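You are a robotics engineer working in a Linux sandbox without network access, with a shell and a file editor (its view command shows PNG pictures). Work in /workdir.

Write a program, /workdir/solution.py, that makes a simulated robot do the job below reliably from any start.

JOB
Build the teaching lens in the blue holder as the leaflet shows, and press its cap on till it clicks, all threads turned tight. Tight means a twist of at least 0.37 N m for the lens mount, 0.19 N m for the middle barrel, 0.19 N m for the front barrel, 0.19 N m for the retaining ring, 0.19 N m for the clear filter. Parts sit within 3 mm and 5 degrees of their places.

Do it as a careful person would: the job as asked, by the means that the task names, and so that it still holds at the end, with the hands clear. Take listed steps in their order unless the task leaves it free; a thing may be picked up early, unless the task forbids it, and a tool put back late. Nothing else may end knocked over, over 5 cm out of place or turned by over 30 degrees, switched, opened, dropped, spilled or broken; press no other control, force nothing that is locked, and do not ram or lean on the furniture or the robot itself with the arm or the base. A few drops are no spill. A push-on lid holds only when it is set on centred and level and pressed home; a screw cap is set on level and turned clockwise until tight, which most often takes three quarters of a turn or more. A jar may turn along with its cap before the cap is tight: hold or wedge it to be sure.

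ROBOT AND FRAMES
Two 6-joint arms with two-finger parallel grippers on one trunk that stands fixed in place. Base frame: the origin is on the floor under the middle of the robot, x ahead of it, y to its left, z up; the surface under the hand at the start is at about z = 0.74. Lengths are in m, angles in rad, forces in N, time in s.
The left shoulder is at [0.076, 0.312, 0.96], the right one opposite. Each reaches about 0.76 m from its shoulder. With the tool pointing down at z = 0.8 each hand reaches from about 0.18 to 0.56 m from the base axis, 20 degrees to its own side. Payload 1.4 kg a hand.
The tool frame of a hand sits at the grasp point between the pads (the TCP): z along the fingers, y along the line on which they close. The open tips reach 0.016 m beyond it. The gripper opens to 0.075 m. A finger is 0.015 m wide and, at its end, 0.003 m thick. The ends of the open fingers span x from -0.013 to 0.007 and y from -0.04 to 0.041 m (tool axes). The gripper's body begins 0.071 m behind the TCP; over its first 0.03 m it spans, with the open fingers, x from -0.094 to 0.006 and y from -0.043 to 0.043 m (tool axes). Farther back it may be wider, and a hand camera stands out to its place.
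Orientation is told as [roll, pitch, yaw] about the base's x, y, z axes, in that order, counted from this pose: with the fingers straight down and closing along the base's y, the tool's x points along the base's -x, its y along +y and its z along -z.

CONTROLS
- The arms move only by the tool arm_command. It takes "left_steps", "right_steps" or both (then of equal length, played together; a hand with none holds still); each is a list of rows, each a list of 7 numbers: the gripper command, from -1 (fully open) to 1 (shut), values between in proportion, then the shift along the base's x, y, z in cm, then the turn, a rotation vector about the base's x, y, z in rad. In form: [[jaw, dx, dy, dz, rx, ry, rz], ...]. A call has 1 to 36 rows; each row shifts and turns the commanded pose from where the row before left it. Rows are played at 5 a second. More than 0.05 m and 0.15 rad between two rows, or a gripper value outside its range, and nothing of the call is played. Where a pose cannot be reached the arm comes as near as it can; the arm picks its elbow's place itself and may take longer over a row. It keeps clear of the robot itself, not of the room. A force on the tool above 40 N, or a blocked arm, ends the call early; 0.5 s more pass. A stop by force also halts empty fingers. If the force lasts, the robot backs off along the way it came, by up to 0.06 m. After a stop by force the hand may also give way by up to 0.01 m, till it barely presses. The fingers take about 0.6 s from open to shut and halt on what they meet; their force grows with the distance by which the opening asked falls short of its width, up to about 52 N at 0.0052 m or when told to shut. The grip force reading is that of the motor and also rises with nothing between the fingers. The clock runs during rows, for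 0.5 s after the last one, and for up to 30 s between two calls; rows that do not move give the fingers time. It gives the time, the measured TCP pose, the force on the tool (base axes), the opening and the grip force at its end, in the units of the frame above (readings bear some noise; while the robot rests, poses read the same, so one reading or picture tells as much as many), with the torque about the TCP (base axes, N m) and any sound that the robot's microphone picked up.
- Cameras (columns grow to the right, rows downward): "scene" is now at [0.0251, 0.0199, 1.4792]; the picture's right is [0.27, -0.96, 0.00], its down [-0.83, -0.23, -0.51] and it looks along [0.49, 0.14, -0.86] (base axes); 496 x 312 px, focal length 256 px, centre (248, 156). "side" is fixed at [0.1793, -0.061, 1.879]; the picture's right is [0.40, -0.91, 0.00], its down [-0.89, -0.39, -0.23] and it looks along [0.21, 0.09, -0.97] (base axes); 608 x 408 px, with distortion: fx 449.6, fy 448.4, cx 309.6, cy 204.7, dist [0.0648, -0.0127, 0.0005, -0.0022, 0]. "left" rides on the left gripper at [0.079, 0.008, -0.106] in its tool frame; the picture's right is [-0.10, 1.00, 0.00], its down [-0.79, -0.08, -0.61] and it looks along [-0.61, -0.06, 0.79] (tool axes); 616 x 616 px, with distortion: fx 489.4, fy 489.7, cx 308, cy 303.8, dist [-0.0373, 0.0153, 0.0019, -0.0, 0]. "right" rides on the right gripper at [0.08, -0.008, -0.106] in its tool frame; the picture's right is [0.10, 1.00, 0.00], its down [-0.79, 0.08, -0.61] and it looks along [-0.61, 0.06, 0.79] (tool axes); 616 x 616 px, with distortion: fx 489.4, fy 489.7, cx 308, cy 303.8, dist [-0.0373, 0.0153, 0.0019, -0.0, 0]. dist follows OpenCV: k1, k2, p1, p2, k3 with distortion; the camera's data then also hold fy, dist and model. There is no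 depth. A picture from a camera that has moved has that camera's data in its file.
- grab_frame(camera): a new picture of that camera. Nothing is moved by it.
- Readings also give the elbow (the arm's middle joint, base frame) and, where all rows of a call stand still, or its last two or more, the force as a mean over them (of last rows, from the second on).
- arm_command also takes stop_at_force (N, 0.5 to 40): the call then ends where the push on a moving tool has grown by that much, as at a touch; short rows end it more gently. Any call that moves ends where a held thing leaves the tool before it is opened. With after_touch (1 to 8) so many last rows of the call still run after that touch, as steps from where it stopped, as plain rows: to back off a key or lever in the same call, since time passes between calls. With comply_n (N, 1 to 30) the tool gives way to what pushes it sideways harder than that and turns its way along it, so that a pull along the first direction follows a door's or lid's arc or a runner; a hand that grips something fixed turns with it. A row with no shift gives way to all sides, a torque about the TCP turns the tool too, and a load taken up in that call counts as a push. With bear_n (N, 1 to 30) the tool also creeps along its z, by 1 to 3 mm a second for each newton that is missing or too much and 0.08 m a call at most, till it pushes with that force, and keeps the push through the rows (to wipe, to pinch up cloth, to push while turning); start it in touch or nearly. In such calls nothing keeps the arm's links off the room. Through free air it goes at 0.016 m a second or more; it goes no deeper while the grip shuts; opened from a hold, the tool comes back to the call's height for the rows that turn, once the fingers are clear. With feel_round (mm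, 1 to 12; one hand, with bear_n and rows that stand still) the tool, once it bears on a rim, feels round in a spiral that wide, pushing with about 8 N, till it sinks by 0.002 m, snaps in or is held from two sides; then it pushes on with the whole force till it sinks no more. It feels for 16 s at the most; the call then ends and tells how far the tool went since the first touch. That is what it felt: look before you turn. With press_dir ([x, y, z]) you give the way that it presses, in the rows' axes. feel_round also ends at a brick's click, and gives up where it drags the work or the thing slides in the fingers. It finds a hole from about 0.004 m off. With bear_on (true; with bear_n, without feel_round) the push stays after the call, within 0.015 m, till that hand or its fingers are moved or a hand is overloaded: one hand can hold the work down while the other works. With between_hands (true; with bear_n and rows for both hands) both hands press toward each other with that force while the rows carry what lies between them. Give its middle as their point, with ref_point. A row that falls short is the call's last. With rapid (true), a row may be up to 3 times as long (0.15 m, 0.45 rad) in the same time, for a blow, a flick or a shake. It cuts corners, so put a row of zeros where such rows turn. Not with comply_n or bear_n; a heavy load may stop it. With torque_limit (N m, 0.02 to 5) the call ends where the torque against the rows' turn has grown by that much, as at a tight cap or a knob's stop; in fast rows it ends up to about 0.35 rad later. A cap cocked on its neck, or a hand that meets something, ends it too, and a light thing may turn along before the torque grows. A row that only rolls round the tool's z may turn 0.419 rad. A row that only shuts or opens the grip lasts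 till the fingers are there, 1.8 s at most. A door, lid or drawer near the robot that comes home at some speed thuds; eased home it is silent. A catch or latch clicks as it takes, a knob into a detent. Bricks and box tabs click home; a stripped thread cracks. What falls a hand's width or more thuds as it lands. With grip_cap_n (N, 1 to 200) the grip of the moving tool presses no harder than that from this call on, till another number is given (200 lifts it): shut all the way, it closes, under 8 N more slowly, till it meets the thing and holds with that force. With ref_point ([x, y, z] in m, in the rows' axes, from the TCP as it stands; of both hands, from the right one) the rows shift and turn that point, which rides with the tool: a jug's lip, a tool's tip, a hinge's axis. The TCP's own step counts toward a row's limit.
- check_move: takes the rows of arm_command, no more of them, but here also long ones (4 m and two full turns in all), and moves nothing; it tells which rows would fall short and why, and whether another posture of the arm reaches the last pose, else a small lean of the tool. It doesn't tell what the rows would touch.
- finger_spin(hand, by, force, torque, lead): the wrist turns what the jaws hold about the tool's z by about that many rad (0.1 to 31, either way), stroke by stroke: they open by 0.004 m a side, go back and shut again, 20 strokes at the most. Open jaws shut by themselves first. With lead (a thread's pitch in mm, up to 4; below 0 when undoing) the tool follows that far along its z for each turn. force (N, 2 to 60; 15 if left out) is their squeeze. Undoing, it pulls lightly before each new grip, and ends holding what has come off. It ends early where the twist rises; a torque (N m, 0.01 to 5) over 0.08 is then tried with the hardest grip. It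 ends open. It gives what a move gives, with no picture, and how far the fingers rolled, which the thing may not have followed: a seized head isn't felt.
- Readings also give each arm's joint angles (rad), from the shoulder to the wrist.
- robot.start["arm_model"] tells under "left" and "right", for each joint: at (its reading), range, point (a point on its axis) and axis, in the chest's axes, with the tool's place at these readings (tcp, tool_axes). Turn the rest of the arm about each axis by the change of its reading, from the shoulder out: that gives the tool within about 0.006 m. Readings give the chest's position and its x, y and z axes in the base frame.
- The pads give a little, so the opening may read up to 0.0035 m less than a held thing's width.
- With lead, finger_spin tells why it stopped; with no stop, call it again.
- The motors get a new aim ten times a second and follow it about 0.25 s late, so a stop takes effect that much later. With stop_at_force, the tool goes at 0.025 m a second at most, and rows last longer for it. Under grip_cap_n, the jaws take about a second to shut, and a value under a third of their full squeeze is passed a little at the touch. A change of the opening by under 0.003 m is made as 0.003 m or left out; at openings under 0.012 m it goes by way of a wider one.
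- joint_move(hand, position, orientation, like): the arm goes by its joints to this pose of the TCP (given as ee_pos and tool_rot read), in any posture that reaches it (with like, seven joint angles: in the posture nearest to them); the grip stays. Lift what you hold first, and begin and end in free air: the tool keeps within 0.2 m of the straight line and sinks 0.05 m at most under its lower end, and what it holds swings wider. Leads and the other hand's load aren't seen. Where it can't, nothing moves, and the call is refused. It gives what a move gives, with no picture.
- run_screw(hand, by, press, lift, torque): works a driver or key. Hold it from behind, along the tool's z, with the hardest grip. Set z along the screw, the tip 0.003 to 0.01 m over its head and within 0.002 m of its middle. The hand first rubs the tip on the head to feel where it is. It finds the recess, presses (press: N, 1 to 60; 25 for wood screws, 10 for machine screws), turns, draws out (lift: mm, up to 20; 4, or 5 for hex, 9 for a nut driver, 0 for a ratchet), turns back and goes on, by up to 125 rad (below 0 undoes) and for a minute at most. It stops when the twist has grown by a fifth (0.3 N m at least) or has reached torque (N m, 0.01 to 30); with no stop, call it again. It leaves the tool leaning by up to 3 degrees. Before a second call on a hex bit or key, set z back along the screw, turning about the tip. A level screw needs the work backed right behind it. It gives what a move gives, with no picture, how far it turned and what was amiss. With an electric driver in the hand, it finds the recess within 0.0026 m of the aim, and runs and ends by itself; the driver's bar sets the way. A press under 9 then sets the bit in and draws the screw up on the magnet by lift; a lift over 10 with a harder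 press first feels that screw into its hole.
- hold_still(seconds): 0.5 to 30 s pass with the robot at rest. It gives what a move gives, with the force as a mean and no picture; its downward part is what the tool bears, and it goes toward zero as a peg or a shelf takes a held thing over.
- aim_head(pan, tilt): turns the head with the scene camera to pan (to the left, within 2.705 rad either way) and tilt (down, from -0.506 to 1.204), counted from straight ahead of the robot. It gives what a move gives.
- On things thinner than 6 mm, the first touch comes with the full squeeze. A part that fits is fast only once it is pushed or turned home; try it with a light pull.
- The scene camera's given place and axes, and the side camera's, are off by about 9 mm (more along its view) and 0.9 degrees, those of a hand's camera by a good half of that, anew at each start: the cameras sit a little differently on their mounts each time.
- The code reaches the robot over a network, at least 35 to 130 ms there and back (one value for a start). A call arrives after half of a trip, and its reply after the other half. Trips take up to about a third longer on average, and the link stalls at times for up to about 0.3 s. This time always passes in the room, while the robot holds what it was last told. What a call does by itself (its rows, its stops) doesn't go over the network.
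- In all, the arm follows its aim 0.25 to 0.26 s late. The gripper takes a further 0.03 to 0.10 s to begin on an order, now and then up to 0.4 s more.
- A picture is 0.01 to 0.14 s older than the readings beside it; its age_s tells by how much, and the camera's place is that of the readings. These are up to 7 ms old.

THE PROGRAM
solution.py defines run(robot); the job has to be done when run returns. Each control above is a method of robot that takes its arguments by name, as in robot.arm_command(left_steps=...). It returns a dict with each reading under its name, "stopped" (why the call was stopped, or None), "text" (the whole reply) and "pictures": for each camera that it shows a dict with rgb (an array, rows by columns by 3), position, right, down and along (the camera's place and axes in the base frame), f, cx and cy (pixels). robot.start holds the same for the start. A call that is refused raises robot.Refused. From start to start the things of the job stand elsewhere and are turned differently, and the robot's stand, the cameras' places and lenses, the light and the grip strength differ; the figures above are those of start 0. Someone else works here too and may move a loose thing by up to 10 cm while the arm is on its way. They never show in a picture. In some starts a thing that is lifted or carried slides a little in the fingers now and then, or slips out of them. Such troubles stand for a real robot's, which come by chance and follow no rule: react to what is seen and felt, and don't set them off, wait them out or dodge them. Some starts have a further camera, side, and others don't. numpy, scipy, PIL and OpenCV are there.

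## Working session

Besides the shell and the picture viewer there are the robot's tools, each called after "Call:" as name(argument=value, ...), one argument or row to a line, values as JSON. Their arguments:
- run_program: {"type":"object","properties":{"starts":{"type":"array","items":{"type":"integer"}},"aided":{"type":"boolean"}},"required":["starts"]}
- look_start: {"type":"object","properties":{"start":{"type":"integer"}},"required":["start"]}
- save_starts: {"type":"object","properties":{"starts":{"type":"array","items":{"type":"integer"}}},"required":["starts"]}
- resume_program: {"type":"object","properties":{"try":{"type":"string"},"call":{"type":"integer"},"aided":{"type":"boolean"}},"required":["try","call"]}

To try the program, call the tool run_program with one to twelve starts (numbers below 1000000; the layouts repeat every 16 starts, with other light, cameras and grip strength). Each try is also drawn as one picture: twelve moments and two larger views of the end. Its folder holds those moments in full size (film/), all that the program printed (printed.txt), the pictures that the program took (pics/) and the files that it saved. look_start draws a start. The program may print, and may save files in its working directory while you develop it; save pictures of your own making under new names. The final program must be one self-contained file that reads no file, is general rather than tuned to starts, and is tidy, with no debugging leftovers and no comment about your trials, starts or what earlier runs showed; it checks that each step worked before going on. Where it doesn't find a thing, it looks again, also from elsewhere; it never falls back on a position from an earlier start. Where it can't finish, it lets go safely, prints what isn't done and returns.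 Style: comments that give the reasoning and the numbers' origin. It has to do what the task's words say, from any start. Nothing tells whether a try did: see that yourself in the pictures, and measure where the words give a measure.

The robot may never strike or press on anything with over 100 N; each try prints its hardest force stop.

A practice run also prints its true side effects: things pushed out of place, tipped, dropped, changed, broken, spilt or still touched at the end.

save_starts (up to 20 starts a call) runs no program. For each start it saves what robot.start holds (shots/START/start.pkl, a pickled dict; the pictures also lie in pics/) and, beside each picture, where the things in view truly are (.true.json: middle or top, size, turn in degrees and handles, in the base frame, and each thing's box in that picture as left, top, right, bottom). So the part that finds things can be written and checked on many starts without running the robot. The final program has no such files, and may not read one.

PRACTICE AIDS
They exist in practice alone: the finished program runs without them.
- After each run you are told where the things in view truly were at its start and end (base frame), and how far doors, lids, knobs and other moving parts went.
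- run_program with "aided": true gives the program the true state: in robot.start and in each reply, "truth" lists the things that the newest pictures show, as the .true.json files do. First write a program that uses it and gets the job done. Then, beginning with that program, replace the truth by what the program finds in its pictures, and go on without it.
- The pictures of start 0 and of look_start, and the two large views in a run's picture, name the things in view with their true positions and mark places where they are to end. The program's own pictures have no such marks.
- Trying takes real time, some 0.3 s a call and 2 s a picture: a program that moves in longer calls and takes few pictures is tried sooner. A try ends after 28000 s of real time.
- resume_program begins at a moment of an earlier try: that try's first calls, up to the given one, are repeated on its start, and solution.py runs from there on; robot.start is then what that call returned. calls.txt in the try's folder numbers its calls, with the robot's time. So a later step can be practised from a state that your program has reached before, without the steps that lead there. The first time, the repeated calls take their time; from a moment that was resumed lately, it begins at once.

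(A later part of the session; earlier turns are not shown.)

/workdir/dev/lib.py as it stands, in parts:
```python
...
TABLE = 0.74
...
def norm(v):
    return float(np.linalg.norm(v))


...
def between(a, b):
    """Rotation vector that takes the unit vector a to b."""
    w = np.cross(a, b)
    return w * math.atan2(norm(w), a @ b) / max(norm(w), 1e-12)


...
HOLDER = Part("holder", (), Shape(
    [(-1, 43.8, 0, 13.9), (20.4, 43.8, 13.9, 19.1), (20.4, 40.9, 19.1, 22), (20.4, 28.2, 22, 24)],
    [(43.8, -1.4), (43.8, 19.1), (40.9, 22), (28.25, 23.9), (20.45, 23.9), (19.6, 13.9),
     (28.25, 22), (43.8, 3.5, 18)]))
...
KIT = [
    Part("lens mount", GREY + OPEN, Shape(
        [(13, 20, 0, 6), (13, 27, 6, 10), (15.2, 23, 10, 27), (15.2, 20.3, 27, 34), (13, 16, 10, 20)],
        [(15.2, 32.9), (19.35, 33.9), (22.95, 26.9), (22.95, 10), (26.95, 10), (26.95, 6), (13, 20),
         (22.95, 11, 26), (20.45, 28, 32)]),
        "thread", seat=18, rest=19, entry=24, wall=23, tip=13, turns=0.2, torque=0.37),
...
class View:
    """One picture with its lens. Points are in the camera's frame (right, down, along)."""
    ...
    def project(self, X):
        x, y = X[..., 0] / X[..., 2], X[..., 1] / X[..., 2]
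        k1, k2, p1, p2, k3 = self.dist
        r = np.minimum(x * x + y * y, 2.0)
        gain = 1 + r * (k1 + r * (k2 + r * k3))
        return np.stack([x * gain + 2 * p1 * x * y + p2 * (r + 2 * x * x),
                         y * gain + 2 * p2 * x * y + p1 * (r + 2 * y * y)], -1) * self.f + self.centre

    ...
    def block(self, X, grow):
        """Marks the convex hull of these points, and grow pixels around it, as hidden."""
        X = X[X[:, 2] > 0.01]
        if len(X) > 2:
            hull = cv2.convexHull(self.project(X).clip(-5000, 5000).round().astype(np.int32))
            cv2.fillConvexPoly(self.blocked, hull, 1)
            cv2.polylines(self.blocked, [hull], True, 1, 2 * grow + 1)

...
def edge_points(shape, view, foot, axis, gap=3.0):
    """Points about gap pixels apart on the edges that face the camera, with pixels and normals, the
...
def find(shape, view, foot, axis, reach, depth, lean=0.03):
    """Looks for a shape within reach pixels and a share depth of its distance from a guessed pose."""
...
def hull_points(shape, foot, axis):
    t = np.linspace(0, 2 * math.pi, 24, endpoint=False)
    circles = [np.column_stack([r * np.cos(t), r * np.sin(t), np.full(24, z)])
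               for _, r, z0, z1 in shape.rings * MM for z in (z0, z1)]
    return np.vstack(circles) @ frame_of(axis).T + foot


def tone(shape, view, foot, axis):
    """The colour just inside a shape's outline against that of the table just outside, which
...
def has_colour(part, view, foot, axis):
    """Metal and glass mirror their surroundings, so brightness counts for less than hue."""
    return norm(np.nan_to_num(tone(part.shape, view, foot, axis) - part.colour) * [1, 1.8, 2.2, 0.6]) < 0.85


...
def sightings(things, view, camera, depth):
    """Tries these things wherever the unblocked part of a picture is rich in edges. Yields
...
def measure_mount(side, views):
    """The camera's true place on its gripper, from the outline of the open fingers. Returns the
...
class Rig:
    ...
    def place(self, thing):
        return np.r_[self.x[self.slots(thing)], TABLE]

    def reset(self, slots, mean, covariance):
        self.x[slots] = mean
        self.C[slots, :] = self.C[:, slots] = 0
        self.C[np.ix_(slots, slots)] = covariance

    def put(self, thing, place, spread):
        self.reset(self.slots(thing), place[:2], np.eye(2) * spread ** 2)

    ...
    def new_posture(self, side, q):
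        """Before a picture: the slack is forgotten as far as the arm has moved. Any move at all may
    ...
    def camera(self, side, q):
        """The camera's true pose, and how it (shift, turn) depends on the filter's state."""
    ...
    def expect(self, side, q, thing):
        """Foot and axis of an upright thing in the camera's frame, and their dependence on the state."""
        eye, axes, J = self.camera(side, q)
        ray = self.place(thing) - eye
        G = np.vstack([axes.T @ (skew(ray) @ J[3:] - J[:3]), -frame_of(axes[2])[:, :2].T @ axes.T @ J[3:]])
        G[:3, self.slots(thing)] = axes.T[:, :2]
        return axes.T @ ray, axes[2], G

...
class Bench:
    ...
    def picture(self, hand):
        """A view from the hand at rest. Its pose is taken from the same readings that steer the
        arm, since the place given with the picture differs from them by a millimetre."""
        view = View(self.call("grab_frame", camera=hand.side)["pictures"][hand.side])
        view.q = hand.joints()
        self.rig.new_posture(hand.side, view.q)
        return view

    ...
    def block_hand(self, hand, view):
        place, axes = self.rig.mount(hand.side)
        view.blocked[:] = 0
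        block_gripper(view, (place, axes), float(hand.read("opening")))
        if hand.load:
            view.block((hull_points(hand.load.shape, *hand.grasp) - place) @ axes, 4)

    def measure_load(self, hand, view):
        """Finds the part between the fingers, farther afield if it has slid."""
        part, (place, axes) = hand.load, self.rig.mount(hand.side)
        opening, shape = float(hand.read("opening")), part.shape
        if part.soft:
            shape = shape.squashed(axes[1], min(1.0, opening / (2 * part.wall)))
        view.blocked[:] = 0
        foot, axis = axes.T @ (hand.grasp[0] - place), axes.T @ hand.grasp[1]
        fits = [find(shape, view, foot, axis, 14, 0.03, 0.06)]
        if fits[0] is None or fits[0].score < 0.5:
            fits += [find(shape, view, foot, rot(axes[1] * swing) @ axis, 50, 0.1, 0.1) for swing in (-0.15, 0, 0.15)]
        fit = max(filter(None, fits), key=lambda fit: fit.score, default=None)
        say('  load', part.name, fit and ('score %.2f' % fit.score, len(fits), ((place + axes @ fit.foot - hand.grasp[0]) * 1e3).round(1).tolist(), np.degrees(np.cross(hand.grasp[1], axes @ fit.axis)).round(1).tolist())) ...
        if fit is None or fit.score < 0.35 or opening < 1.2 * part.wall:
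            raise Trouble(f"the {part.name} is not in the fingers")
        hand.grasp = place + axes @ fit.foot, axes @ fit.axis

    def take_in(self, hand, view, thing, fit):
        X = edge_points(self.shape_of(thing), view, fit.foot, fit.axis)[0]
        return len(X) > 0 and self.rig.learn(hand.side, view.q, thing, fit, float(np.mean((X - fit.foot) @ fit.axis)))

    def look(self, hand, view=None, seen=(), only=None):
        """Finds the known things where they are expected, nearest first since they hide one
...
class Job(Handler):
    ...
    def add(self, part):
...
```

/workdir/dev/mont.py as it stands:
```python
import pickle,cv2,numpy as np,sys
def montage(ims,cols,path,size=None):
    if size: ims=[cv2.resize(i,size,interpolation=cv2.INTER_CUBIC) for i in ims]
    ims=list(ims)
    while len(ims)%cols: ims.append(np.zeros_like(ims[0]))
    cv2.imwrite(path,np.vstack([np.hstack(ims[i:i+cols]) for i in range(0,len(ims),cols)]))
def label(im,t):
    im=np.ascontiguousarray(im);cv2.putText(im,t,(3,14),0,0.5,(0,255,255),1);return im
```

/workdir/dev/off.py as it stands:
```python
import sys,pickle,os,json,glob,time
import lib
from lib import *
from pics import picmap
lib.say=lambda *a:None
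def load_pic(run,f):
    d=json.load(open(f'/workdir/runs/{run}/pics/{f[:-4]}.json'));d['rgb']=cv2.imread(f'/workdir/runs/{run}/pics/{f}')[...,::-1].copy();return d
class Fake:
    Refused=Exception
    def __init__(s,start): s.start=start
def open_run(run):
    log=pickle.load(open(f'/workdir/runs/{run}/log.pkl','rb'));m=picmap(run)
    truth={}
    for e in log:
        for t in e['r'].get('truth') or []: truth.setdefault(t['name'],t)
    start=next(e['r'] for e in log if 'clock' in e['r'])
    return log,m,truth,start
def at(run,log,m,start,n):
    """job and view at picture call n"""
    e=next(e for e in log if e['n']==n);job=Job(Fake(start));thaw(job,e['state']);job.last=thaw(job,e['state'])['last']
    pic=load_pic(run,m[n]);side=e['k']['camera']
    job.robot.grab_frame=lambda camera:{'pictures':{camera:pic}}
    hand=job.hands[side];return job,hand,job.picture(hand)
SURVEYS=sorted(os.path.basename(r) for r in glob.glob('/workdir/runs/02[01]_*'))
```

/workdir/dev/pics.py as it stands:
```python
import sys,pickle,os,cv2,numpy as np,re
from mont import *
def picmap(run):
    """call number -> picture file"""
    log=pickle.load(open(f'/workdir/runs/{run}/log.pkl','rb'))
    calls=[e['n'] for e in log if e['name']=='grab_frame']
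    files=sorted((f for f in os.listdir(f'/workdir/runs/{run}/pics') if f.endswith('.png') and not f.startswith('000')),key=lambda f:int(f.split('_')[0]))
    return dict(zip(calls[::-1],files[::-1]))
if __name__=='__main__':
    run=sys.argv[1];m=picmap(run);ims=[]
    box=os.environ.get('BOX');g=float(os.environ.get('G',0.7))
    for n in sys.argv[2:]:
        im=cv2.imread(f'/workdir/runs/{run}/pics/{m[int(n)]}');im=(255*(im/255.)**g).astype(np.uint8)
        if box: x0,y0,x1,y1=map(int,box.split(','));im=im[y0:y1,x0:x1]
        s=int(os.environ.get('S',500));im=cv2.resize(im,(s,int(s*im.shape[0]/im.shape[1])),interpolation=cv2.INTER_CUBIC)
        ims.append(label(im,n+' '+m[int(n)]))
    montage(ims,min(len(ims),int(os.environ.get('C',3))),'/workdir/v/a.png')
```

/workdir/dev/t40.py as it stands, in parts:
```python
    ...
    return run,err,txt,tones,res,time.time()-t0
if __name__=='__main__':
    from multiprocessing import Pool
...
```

View /workdir/runs/023_start0/film.png

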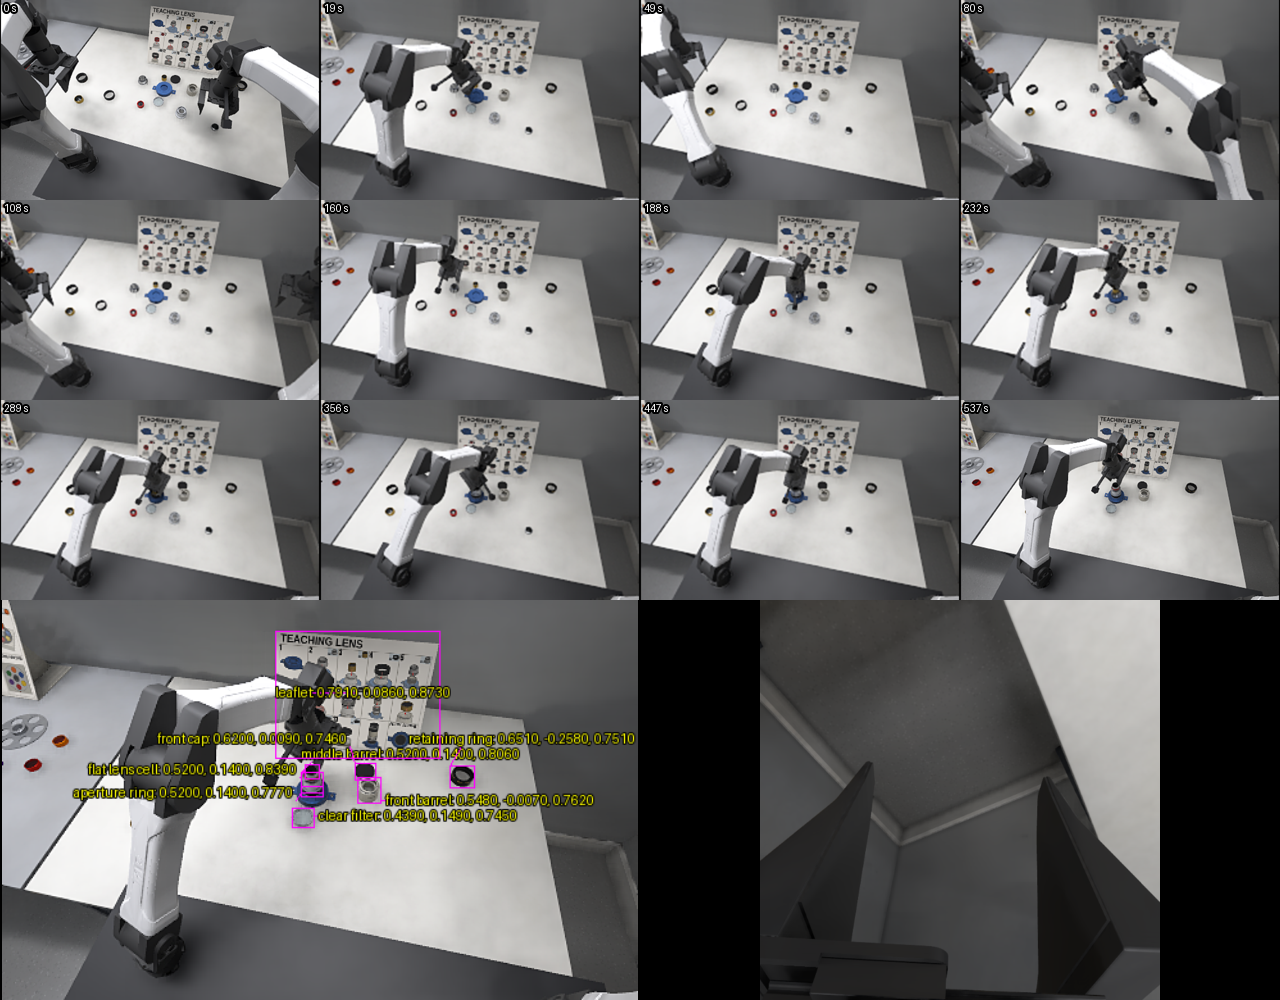

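```bash
cd /workdir/dev; export OMP_NUM_THREADS=1 OPENBLAS_NUM_THREADS=1; cat > t41.py <<'E'
from off import *
run=sys.argv[1];side=sys.argv[2]
log,m,truth,start=open_run(run)
pics=[(i,e) for i,e in enumerate(log) if e['name']=='grab_frame' and e['k']['camera']==side]
print(truth.keys())
for i,e in pics[:6]:
    pic=load_pic(run,m[e['n']]);v=View(pic)
    err,C=measure_mount(side,[v])
    print(e['n'],m[e['n']],'age',pic.get('age_s'),'mount',(err*1e3).round(1),'rows',len(log[i-1]['k'].get(side+'_steps',[])), log[i-1]['r']['stopped'])
E
python3 t41.py 021_start107 right; python3 t41.py 020_start99 right;  S=400 C=3 python3 pics.py 021_start107 7 9 11 13 15 17
```

```text
dict_keys(['small lens cell', 'aperture ring', 'iris unit', 'flat lens cell', 'focus ring', 'large lens cell', 'lens mount', 'middle barrel', 'front barrel', 'retaining ring', 'clear filter', 'front cap', 'leaflet', 'orange filter'])
7 008_right.png age 0.108 mount [ 0.   1.8 -5.  -3.2 -1.8 -1. ] rows 22 None
9 011_right.png age 0.094 mount [ 0.   1.8 -5.  -3.2 -2.  -0.8] rows 7 None
11 014_right.png age 0.082 mount [ 0.1  1.8 -5.1 -3.3 -1.8 -0.4] rows 11 None
13 016_right.png age 0.08 mount [ 0.1  1.9 -5.1 -2.9 -1.7 -0.3] rows 2 None
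15 018_right.png age 0.102 mount [ 0.1  1.8 -5.1 -2.8 -1.8 -0.5] rows 6 None
17 021_right.png age 0.08 mount [ 0.   1.8 -5.  -2.8 -1.7 -0.5] rows 10 None
dict_keys(['small lens cell', 'aperture ring', 'iris unit', 'flat lens cell', 'focus ring', 'large lens cell', 'lens mount', 'middle barrel', 'front barrel', 'retaining ring', 'clear filter', 'front cap', 'leaflet', 'orange filter', 'red filter'])
7 008_right.png age 0.123 mount [-1.4  2.1 -6.8  0.1 -3.1  0.7] rows 20 None
9 011_right.png age 0.127 mount [-1.3  2.1 -6.7  0.2 -3.8  1.2] rows 6 None
11 013_right.png age 0.101 mount [-1.3  2.1 -6.8  0.4 -4.1  1. ] rows 11 None
13 015_right.png age 0.106 mount [-1.3  2.1 -6.8  0.4 -4.   1.1] rows 3 None
15 018_right.png age 0.106 mount [-1.3  2.2 -6.8  0.6 -3.6  1.5] rows 7 None
17 020_right.png age 0.099 mount [-1.3  2.1 -6.8  0.2 -3.9  0.9] rows 9 None
```

View /workdir/v/a.png

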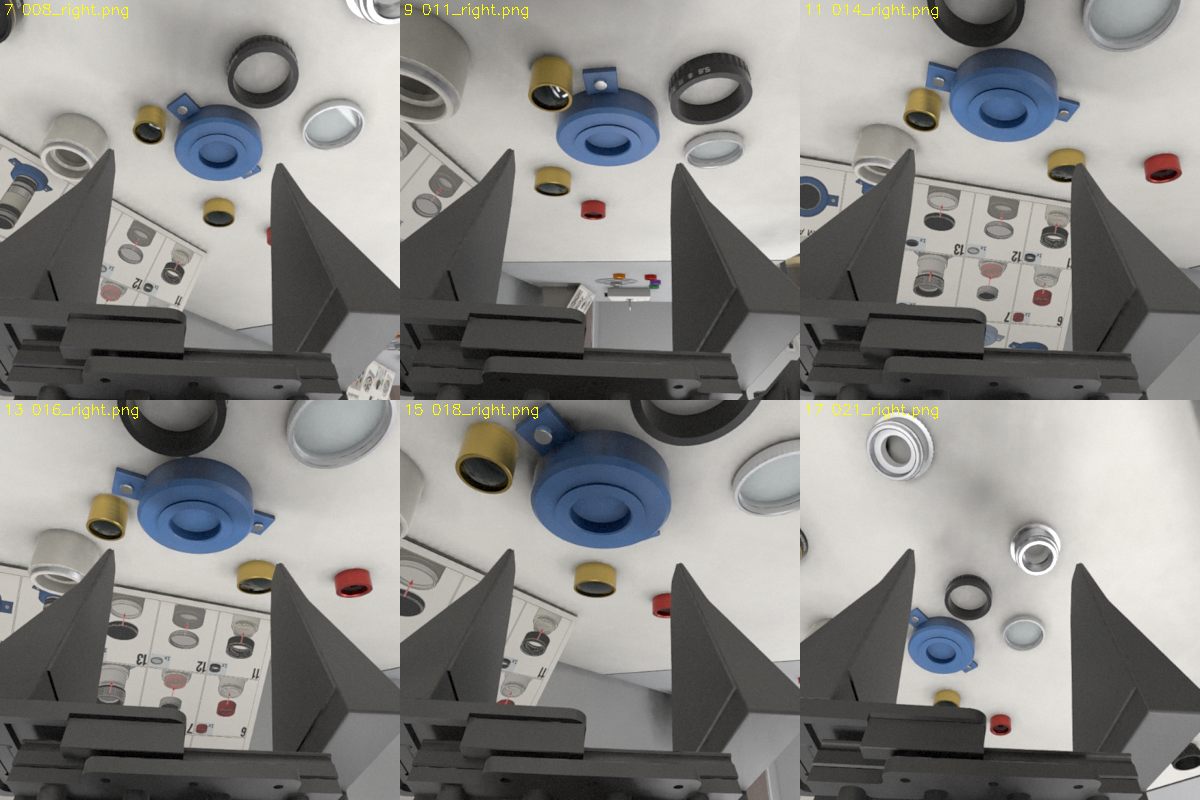

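```bash
cd /workdir/dev; export OMP_NUM_THREADS=1 OPENBLAS_NUM_THREADS=1; cat > t42.py <<'E'
from off import *
run=sys.argv[1];side=sys.argv[2]
log,m,truth,start=open_run(run)
pics=[(i,e) for i,e in enumerate(log) if e['name']=='grab_frame' and e['k']['camera']==side][:5]
def fresh():
    job=Job(Fake(start));job.rig.put(HOLDER,np.array(truth['lens mount']['centre'])*0+H,0.003);return job
j0,_,_=at(run,log,m,start,pics[-1][1]['n']);H=j0.rig.place(HOLDER);print(H)
fits=[]
for i,e in pics:
    job=fresh();hand=job.hands[side];pic=load_pic(run,m[e['n']]);job.last=log[i-1]['r'];job.robot.grab_frame=lambda camera:{'pictures':{camera:pic}}
    view=job.picture(hand);M=measure_mount(side,[view]);job.rig.reset(job.rig.first[side]+job.rig.MOUNT,*M);job.block_hand(hand,view)
    foot,axis,G=job.rig.expect(side,view.q,HOLDER);fit=find(HOLDER.shape,view,foot,axis,100,0.1)
    print(e['n'],'q',view.q.round(2),'score %.2f'%fit.score,((fit.foot-foot)*1e3).round(1),np.degrees(between(axis,fit.axis)).round(1),'rows',np.array(log[i-1]['k'][side+'_steps'])[-2:].round(2).tolist());fits.append((view,fit))
for skip in range(5):
    job=fresh();hand=job.hands[side];job.rig.reset(job.rig.first[side]+job.rig.MOUNT,*M);ok=[]
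    for k,(view,fit) in enumerate(fits):
        if k!=skip: job.rig.new_posture(side,view.q);ok.append(job.take_in(hand,view,HOLDER,fit))
    view,fit=fits[skip];foot,axis,G=job.rig.expect(side,view.q,HOLDER)
    print('skip',skip,ok,((fit.foot-foot)*1e3).round(1),'zeros',np.degrees(job.rig.x[job.rig.first[side]:][:6]).round(1))
E
python3 t42.py 021_start107 right; python3 t42.py 020_start99 right
```

```text
[0.516  0.1348 0.74  ]
7 q [0.75 0.9  0.76 1.05 1.57 0.  ] score 0.61 [17.4 56.3 22.8] [-8.5  0.5  1.6] rows [[-1.0, 1.01, 2.79, -0.12, 0.0, -0.02, 0.06], [-1.0, 0.0, 0.0, 0.0, 0.0, -0.0, 0.0]]
9 q [ 0.59  0.97  0.9   0.79  1.17 -0.67] score 0.62 [-2.7 24.3 22. ] [-5.  -0.9 -2. ] rows [[-1.0, 1.0, -0.35, -1.0, 0.03, -0.02, 0.1], [-1.0, -0.0, 0.0, 0.0, 0.0, 0.0, 0.0]]
11 q [0.9  1.   0.76 0.89 1.85 0.66] score 0.56 [36.9 15.   5. ] [-3.5  2.   4.9] rows [[-1.0, -0.8, 0.88, 0.1, 0.0, 0.01, -0.12], [-1.0, 0.0, -0.0, -0.0, 0.0, -0.0, -0.0]]
13 q [0.88 1.   0.85 0.77 1.82 0.58] score 0.60 [31.9 15.2  6.1] [-3.9  1.8  4.5] rows [[-1.0, 1.33, 0.05, -1.03, 0.02, -0.03, 0.07], [-1.0, 0.0, 0.0, 0.0, 0.0, 0.0, -0.0]]
15 q [ 0.76  1.06  0.82  0.63  1.49 -0.07] score 0.55 [16.8 20.9 19.3] [-5.5  0.3  1.4] rows [[-1.0, 0.96, -0.29, -0.41, -0.01, -0.02, 0.12], [-1.0, -0.0, 0.0, 0.0, -0.0, -0.0, 0.0]]
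skip 0 [True, True, True, True] [-1.8 25.4  3.5] zeros [-0.6  0.3  0.2  5.   1.4 -1.4]
skip 1 [True, False, False, False] [ 12.8 -22.6  -2.5] zeros [-0.6  0.9  2.3  4.5  2.  -0.6]
skip 2 [True, False, False, False] [ -6.8 -21.8  -4.6] zeros [-0.6  0.9  2.3  4.5  2.  -0.6]
skip 3 [True, False, False, False] [ -8.1 -22.7  -5.7] zeros [-0.6  0.9  2.3  4.5  2.  -0.6]
skip 4 [True, False, False, False] [  4.6 -23.8  -7.1] zeros [-0.6  0.9  2.3  4.5  2.  -0.6]
[0.5151 0.0478 0.74  ]
7 q [ 0.65  0.83  0.83  1.17  1.57 -0.  ] score 0.61 [ 3.7 10.7  8.9] [-2.8  0.9  1.4] rows [[-1.0, 1.13, 2.74, -0.09, 0.0, -0.02, 0.07], [-1.0, 0.0, 0.0, 0.0, -0.0, -0.0, 0.0]]
9 q [ 0.57  1.02  0.66  1.16  1.36 -0.64] score 0.65 [-7.1  7.3  6.1] [-3.2 -0.4 -0.4] rows [[-1.0, 1.01, -0.21, -0.94, 0.0, -0.01, 0.12], [-1.0, 0.0, 0.0, 0.0, -0.0, 0.0, -0.0]]
11 q [0.7  0.98 0.74 1.12 1.72 0.63] score 0.60 [9.3 4.4 5.9] [-1.2  1.7  2.5] rows [[-1.0, -0.43, 0.49, -0.03, 0.0, 0.01, -0.12], [-1.0, 0.0, -0.0, 0.0, 0.0, -0.0, -0.0]]
13 q [0.71 0.84 1.11 0.79 1.75 0.54] score 0.60 [7.2 4.8 3.5] [-1.6  1.5  2.7] rows [[-1.0, -0.0, -0.13, -1.13, 0.0, -0.05, 0.04], [-1.0, 0.0, 0.0, 0.0, -0.0, -0.0, 0.0]]
15 q [ 0.63  1.1   0.71  0.96  1.51 -0.1 ] score 0.58 [-1.5  4.8  6.4] [-2.8  0.7  1.3] rows [[-1.0, 0.7, -0.08, -0.39, -0.01, 0.01, 0.1], [-1.0, 0.0, 0.0, 0.0, 0.0, -0.0, -0.0]]
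skip 0 [True, True, True, True] [ 0.3  0.3 -0.6] zeros [ 1.   0.3 -0.5  3.6  2.   0.5]
skip 1 [True, True, True, True] [-0.6 -0.2 -0.6] zeros [ 1.   0.4 -0.5  3.4  2.   0.6]
skip 2 [True, True, True, True] [ 0.6 -0.   0.3] zeros [ 1.   0.4 -0.4  3.5  2.1  0.6]
skip 3 [True, True, True, True] [ 0.2 -0.3 -2.5] zeros [ 1.1 -0.3  1.   2.5  2.2  0.5]
skip 4 [True, True, True, True] [-0.9 -0.6  0.1] zeros [ 0.9  0.3 -0.6  3.6  1.9  0.3]
```

```bash
cd /workdir/dev; python3 -c "
import pickle,re
R=pickle.load(open('t40.pkl','rb'))
for run,err,txt,tones,res,t in R:
    if run.endswith(('t99','111')):
        print(run,{k:v for k,v in err.items() if v[0]>10 or v[1]<0.55})
        s=''.join(('\n' if l[0]=='#' else ' |')+l.strip() for l in txt)
        s=s[s.index('right')-5:]
        print(re.sub(r'score |share |was None','',s)[:2600])
"; cat > t43.py <<'E'
import glob,json,numpy as np
for s in range(16):
    T={}
    for f in glob.glob(f'/workdir/shots/{s}/pics/*.true.json')+glob.glob(f'/workdir/shots/{s}/*.true.json'):
        d=json.load(open(f));d=d if isinstance(d,list) else d.get('things',d)
        for t in d: T.setdefault(t['name'],t)
    l=T.get('leaflet');print(s,l and {k:v for k,v in l.items() if k not in('name','box')})
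E
python3 t43.py
```

```text
020_start99 {'flat lens cell': (11, 0.74), 'front barrel': (12, 0.68), 'clear filter': (20, 0.44), 'front cap': (11, 0.61)}
t
#7 right |seen holder ('0.61 1.00', [5.8, 5.9, 1.8]) |MISS clear filter ('0.39 1.00', [-0.8, -4.1, -4.1])
#9 right |seen holder ('0.65 1.00', [-1.8, -1.1, -0.9]) |MISS clear filter ('0.39 1.00', [-1.4, -3.9, 2.0])
#11 right |seen holder ('0.61 1.00', [0.7, -0.5, -0.6])
#13 right |seen holder ('0.60 1.00', [-0.3, -0.3, -2.6])
#15 right |seen holder ('0.58 1.00', [-1.7, -0.5, 0.5])
#17 right
#19 right |seen holder ('0.64 1.00', [0.0, -0.0, 0.1])
#21 right |seen holder ('0.70 0.95', [-0.9, -0.7, -0.7]) |MISS clear filter ('0.40 1.00', [-2.2, -4.2, -2.2]) |MISS flat lens cell ('0.30 0.60', [-4.6, -3.5, -0.4])
#23 right |NEW clear filter 0.44 [0.621 0.008 0.728] was 0.0 |NEW front cap 0.66 [ 0.612 -0.213  0.743] 
#25 right |NEW flat lens cell 0.71 [ 0.534 -0.328  0.733] was 0.5142045024862013 |NEW front cap 0.61 [ 0.59  -0.216  0.739] was 0.6632237219244942
#27 right |NEW retaining ring 0.76 [ 0.361 -0.169  0.744]  |MISS flat lens cell ('0.56 0.58', [-2.7, 6.5, -6.0])
#29 right |NEW front barrel 0.68 [ 0.484 -0.472  0.742] 
#31 right |NEW flat lens cell 0.74 [ 0.545 -0.329  0.74 ] was 0.7095329145652909 |MISS front cap ('0.28 0.62', [-2.4, 5.7, 3.9])
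#33 right
021_start111 {'small lens cell': (404, -1), 'front barrel': (199, 0.0), 'retaining ring': (481, -1)}
t
#7 right |seen holder ('0.59 1.00', [16.4, 13.4, 7.4])
#9 right |seen holder ('0.60 1.00', [-2.2, -0.3, -0.7])
#11 right |seen holder ('0.56 1.00', [1.5, 0.6, -0.8])
#13 right |seen holder ('0.59 1.00', [0.2, 0.2, -2.0])
#15 right |seen holder ('0.58 1.00', [-1.0, -0.5, -0.3])
#17 right
#19 right |seen holder ('0.59 1.00', [0.1, 0.4, -0.5])
#21 right |seen holder ('0.68 0.92', [-0.2, 0.3, -0.4])
#23 right
#25 right |NEW flat lens cell 0.54 [ 0.531 -0.228  0.738]  |MISS front barrel ('0.12 0.95', [-3.7, -4.2, 1.8])
#27 right |MISS front barrel ('0.20 0.99', [-4.6, -4.3, -3.1])
#29 right |NEW middle barrel 0.61 [ 0.424 -0.457  0.737] was 0.49541367038725487
#31 right
#33 right
0 None
1 {'centre': [0.77, 0.221, 0.873], 'size': [0.42, 0.193, 0.265], 'yaw': -94.0, 'tilt': 0, 'foot_top_z': [0.74, 1.005]}
2 None
3 None
4 None
5 None
6 None
7 None
8 None
9 None
10 None
11 None
12 None
13 None
14 None
15 None
```

```bash
cd /workdir/dev; export OMP_NUM_THREADS=1 OPENBLAS_NUM_THREADS=1; cat > t44.py <<'E'
# per-picture detection statistics, with the state the recorded survey ended with
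from off import *
def work(run):
    log,m,truth,start=open_run(run);out=[]
    pics=[(i,e) for i,e in enumerate(log) if e['name']=='grab_frame' and e['k']['camera']!='scene']
    job=Job(Fake(start));rig=job.rig
    j0,_,_=at(run,log,m,start,pics[0][1]['n']);rig.put(HOLDER,j0.rig.place(HOLDER),0.015)
    for p in KIT: rig.put(p,np.array(truth[p.name]['centre']),0.002);job.loose[p]=0.7
    def get(i,e):
        hand=job.hands[e['k']['camera']];pic=load_pic(run,m[e['n']]);job.last=log[i-1]['r'];job.robot.grab_frame=lambda camera:{'pictures':{camera:pic}}
        return hand,job.picture(hand)
    done=set()
    for i,e in pics:
        if e['n'] in (7,36): continue
        hand,view=get(i,e)
        if hand.side not in done:
            rig.reset(rig.first[hand.side]+rig.MOUNT,*measure_mount(hand.side,[view]));done.add(hand.side);job.look(hand,view,job.look(hand,view,only=[HOLDER]))
        else: job.look(hand,view)
        for p in KIT: job.loose[p]=0.7
    pickle.dump(rig.__dict__,open('/workdir/dev/rig_%s.pkl'%run,'wb'))
    return run
if __name__=='__main__':
    from multiprocessing import Pool
    cv2.setNumThreads(1);print(Pool(2).map(work,SURVEYS))
E
time python3 t44.py; cat > t45.py <<'E'
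from off import *
def work(run):
    log,m,truth,start=open_run(run);out=[];ghosts=[]
    pics=[(i,e) for i,e in enumerate(log) if e['name']=='grab_frame' and e['k']['camera']!='scene']
    job=Job(Fake(start));rig=job.rig;rig.__dict__.update(pickle.load(open('rig_%s.pkl'%run,'rb')))
    for i,e in pics:
        mine=[x for _,x in pics if x['k']['camera']==e['k']['camera']]
        if [x['n'] for x in mine].index(e['n'])<len(mine)-(12 if e['k']['camera']=='left' else 9): continue
        hand=job.hands[e['k']['camera']];pic=load_pic(run,m[e['n']]);job.last=log[i-1]['r'];job.robot.grab_frame=lambda camera:{'pictures':{camera:pic}}
        view=job.picture(hand);job.block_hand(hand,view);view.block(hull_points(job.stack,*rig.expect(hand.side,view.q,HOLDER)[:2]),4)
        eye,axes,_=rig.camera(hand.side,view.q);vis={}
        for p in KIT:
            foot,axis,_=rig.expect(hand.side,view.q,p)
            if foot[2]>0.05 and norm(foot)<0.44 and edge_points(p.shape,view,foot,axis)[4]>0.9:
                f=find(p.shape,view,foot,axis,8,0.02);vis[p]=(norm(foot),f and f.score,f and tone(p.shape,view,f.foot,f.axis),f and has_colour(p,view,f.foot,f.axis),view.project(foot))
        got={}
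        for p,f in list(sightings(KIT,view,(eye,axes),0.03)):
            foot=eye+axes@f.foot;d=norm((foot-rig.place(p))[:2])
            if d<0.02: got[p]=(f.score,foot[2]-TABLE,d)
            else:
                near=min(KIT,key=lambda o:norm((foot-rig.place(o))[:2]))
                ghosts.append((run,e['n'],p.name,f.score,foot,near.name if norm((foot-rig.place(near))[:2])<0.03 else 'ghost',norm(between(axes[2],f.axis))))
        out+=[(run,e['n'],p.name,*v,got.get(p)) for p,v in vis.items()]
    return out,ghosts
if __name__=='__main__':
    from multiprocessing import Pool
    cv2.setNumThreads(1);R=Pool(2).map(work,SURVEYS[::int(sys.argv[1])]);pickle.dump(R,open('t45.pkl','wb'))
    A=[x for r in R for x in r[0]];G=[x for r in R for x in r[1]]
    for p in KIT:
        a=[x for x in A if x[2]==p.name];print('%-16s'%p.name,'vis',len(a),'found',sum(x[-1] is not None for x in a),'score',np.percentile([x[4] or 0 for x in a],[0,10,50]).round(2),'colour ok',sum(bool(x[6]) for x in a),'dz',np.percentile([x[-1][1]*1e3 for x in a if x[-1]],[0,10,50,90,100]).round(0))
    print('ghosts',sum(g[5]=='ghost' for g in G),np.sort([g[3] for g in G if g[5]=='ghost']).round(2))
    for g in G:
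        if g[5]!='ghost': print(g[0],g[1],g[2],'%.2f'%g[3],'is',g[5])
E
time python3 t45.py 1
```

```text
['020_start100', '020_start101', '020_start102', '020_start103', '020_start96', '020_start97', '020_start98', '020_start99', '021_start104', '021_start105', '021_start106', '021_start107', '021_start108', '021_start109', '021_start110', '021_start111']
lens mount       vis 36 found 36 score [0.62 0.69 0.76] colour ok 36 dz [-2. -1. -0.  1.  3.]
small lens cell  vis 44 found 42 score [0.7  0.72 0.81] colour ok 42 dz [-4. -3. -1.  1.  4.]
aperture ring    vis 29 found 29 score [0.79 0.81 0.85] colour ok 29 dz [-2. -1.  0.  1.  3.]
middle barrel    vis 46 found 45 score [0.16 0.62 0.7 ] colour ok 46 dz [-3. -0.  1.  2.  3.]
iris unit        vis 37 found 36 score [0.78 0.82 0.86] colour ok 36 dz [-3. -2. -1.  1.  1.]
flat lens cell   vis 43 found 40 score [0.11 0.55 0.76] colour ok 41 dz [-8. -2. -1.  1. 13.]
focus ring       vis 36 found 35 score [0.7  0.73 0.79] colour ok 36 dz [-1. -1. -0.  1.  1.]
front barrel     vis 51 found 50 score [0.58 0.61 0.68] colour ok 51 dz [-1. -0.  0.  1.  3.]
large lens cell  vis 37 found 37 score [0.67 0.73 0.83] colour ok 37 dz [-3. -2. -0.  1.  2.]
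retaining ring   vis 33 found 30 score [0.09 0.59 0.66] colour ok 32 dz [-2. -1.  0.  1.  2.]
clear filter     vis 45 found 43 score [0.36 0.43 0.56] colour ok 45 dz [-10.  -7.   1.   9.  13.]
front cap        vis 38 found 36 score [0.11 0.64 0.71] colour ok 37 dz [-4. -3. -1.  2.  8.]
ghosts 46 [0.42 0.42 0.42 0.42 0.42 0.42 0.43 0.43 0.43 0.43 0.43 0.43 0.43 0.43 0.43 0.44 0.44 0.44 0.45 0.45 0.45 0.45 0.45 0.45 0.45 0.46 0.46 0.46 0.46 0.46 0.47 0.47 0.47 0.47 0.47 0.47 0.48 0.48 0.49
 0.49 0.49 0.5  0.51 0.52 0.55 0.56]
020_start101 25 flat lens cell 0.55 is small lens cell
020_start96 31 front barrel 0.48 is retaining ring
020_start97 11 middle barrel 0.42 is focus ring
020_start97 46 retaining ring 0.44 is focus ring
021_start104 33 front cap 0.63 is retaining ring
021_start105 27 lens mount 0.44 is front barrel
021_start105 60 front barrel 0.42 is clear filter
021_start107 25 flat lens cell 0.48 is flat lens cell
021_start108 17 flat lens cell 0.46 is focus ring
021_start108 19 flat lens cell 0.47 is small lens cell
021_start108 50 aperture ring 0.56 is retaining ring
021_start109 9 lens mount 0.51 is aperture ring
021_start111 48 front barrel 0.45 is retaining ring
021_start111 48 lens mount 0.43 is front barrel
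real	0m36.678s
user	1m6.151s
sys	0m0.895s

real	5m7.352s
user	9m48.732s
sys	0m0.739s
```

```bash
cd /workdir/dev; python3 -c "
import pickle,numpy as np
np.set_printoptions(precision=2,suppress=True)
R=pickle.load(open('t45.pkl','rb'));A=[x for r in R for x in r[0]];G=[x for r in R for x in r[1]]
for x in A:
    if x[-1] is None: print(x[0],x[1],x[2],'d %.2f'%x[3],'score %.2f'%(x[4] or 0),x[5],x[6],x[7].round())
print([(g[2][:6],round(g[3],2),g[4][:2].round(2).tolist()) for g in G if g[5]=='ghost' and g[4][0]<0.68])
print(np.percentile([g[4][0] for g in G if g[5]=='ghost'],[0,10,25,50,100]))
"; S=400 C=3 python3 pics.py 021_start111 23 25 27 29 31 33
```

```text
020_start100 48 clear filter d 0.37 score 0.37 [-0.42 -0.02 -0.02 -0.12] True [446. 166.]
020_start101 25 small lens cell d 0.32 score 0.85 [-0.01  0.12  0.35 -1.52] False [270.  39.]
020_start101 25 flat lens cell d 0.37 score 0.82 [-0.26 -0.01 -0.02 -1.76] True [381. 232.]
020_start97 46 focus ring d 0.32 score 0.76 [-1.21 -0.01 -0.01 -0.34] True [329.  62.]
021_start104 33 retaining ring d 0.38 score 0.68 [-1.67 -0.01 -0.01 -1.2 ] True [557. 151.]
021_start104 52 clear filter d 0.33 score 0.53 [-0.46 -0.01 -0.02 -0.27] True [423. 100.]
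021_start106 27 flat lens cell d 0.34 score 0.76 [ 0.26 -0.   -0.04 -0.87] False [353.  90.]
021_start107 23 retaining ring d 0.35 score 0.09 [-0.03  0.    0.   -0.1 ] False [520.  72.]
021_start107 23 front cap d 0.37 score 0.11 [-0.16  0.01  0.   -0.12] False [343. 173.]
021_start107 25 middle barrel d 0.36 score 0.16 [-0.03  0.   -0.01 -0.01] True [549.  89.]
021_start107 25 flat lens cell d 0.36 score 0.11 [-0.01  0.    0.    0.03] False [266. 223.]
021_start108 19 small lens cell d 0.32 score 0.88 [ 0.08  0.04  0.5  -0.63] False [391.  49.]
021_start108 50 retaining ring d 0.31 score 0.66 [-1.65  0.01 -0.01 -0.66] True [163.  54.]
021_start108 52 front cap d 0.30 score 0.72 [-1.54  0.01 -0.03 -1.54] True [285.  50.]
021_start109 48 iris unit d 0.34 score 0.92 [-0.59  0.7   0.02 -0.59] False [409.  62.]
021_start111 48 front barrel d 0.34 score 0.69 [-0.31  0.01  0.03 -1.21] True [289. 148.]
[('front ', 0.49, [0.42, 0.2]), ('front ', 0.46, [0.63, -0.27]), ('flat l', 0.56, [0.59, -0.2]), ('retain', 0.49, [0.61, -0.07])]
[0.42 0.7  0.73 0.74 0.79]
```

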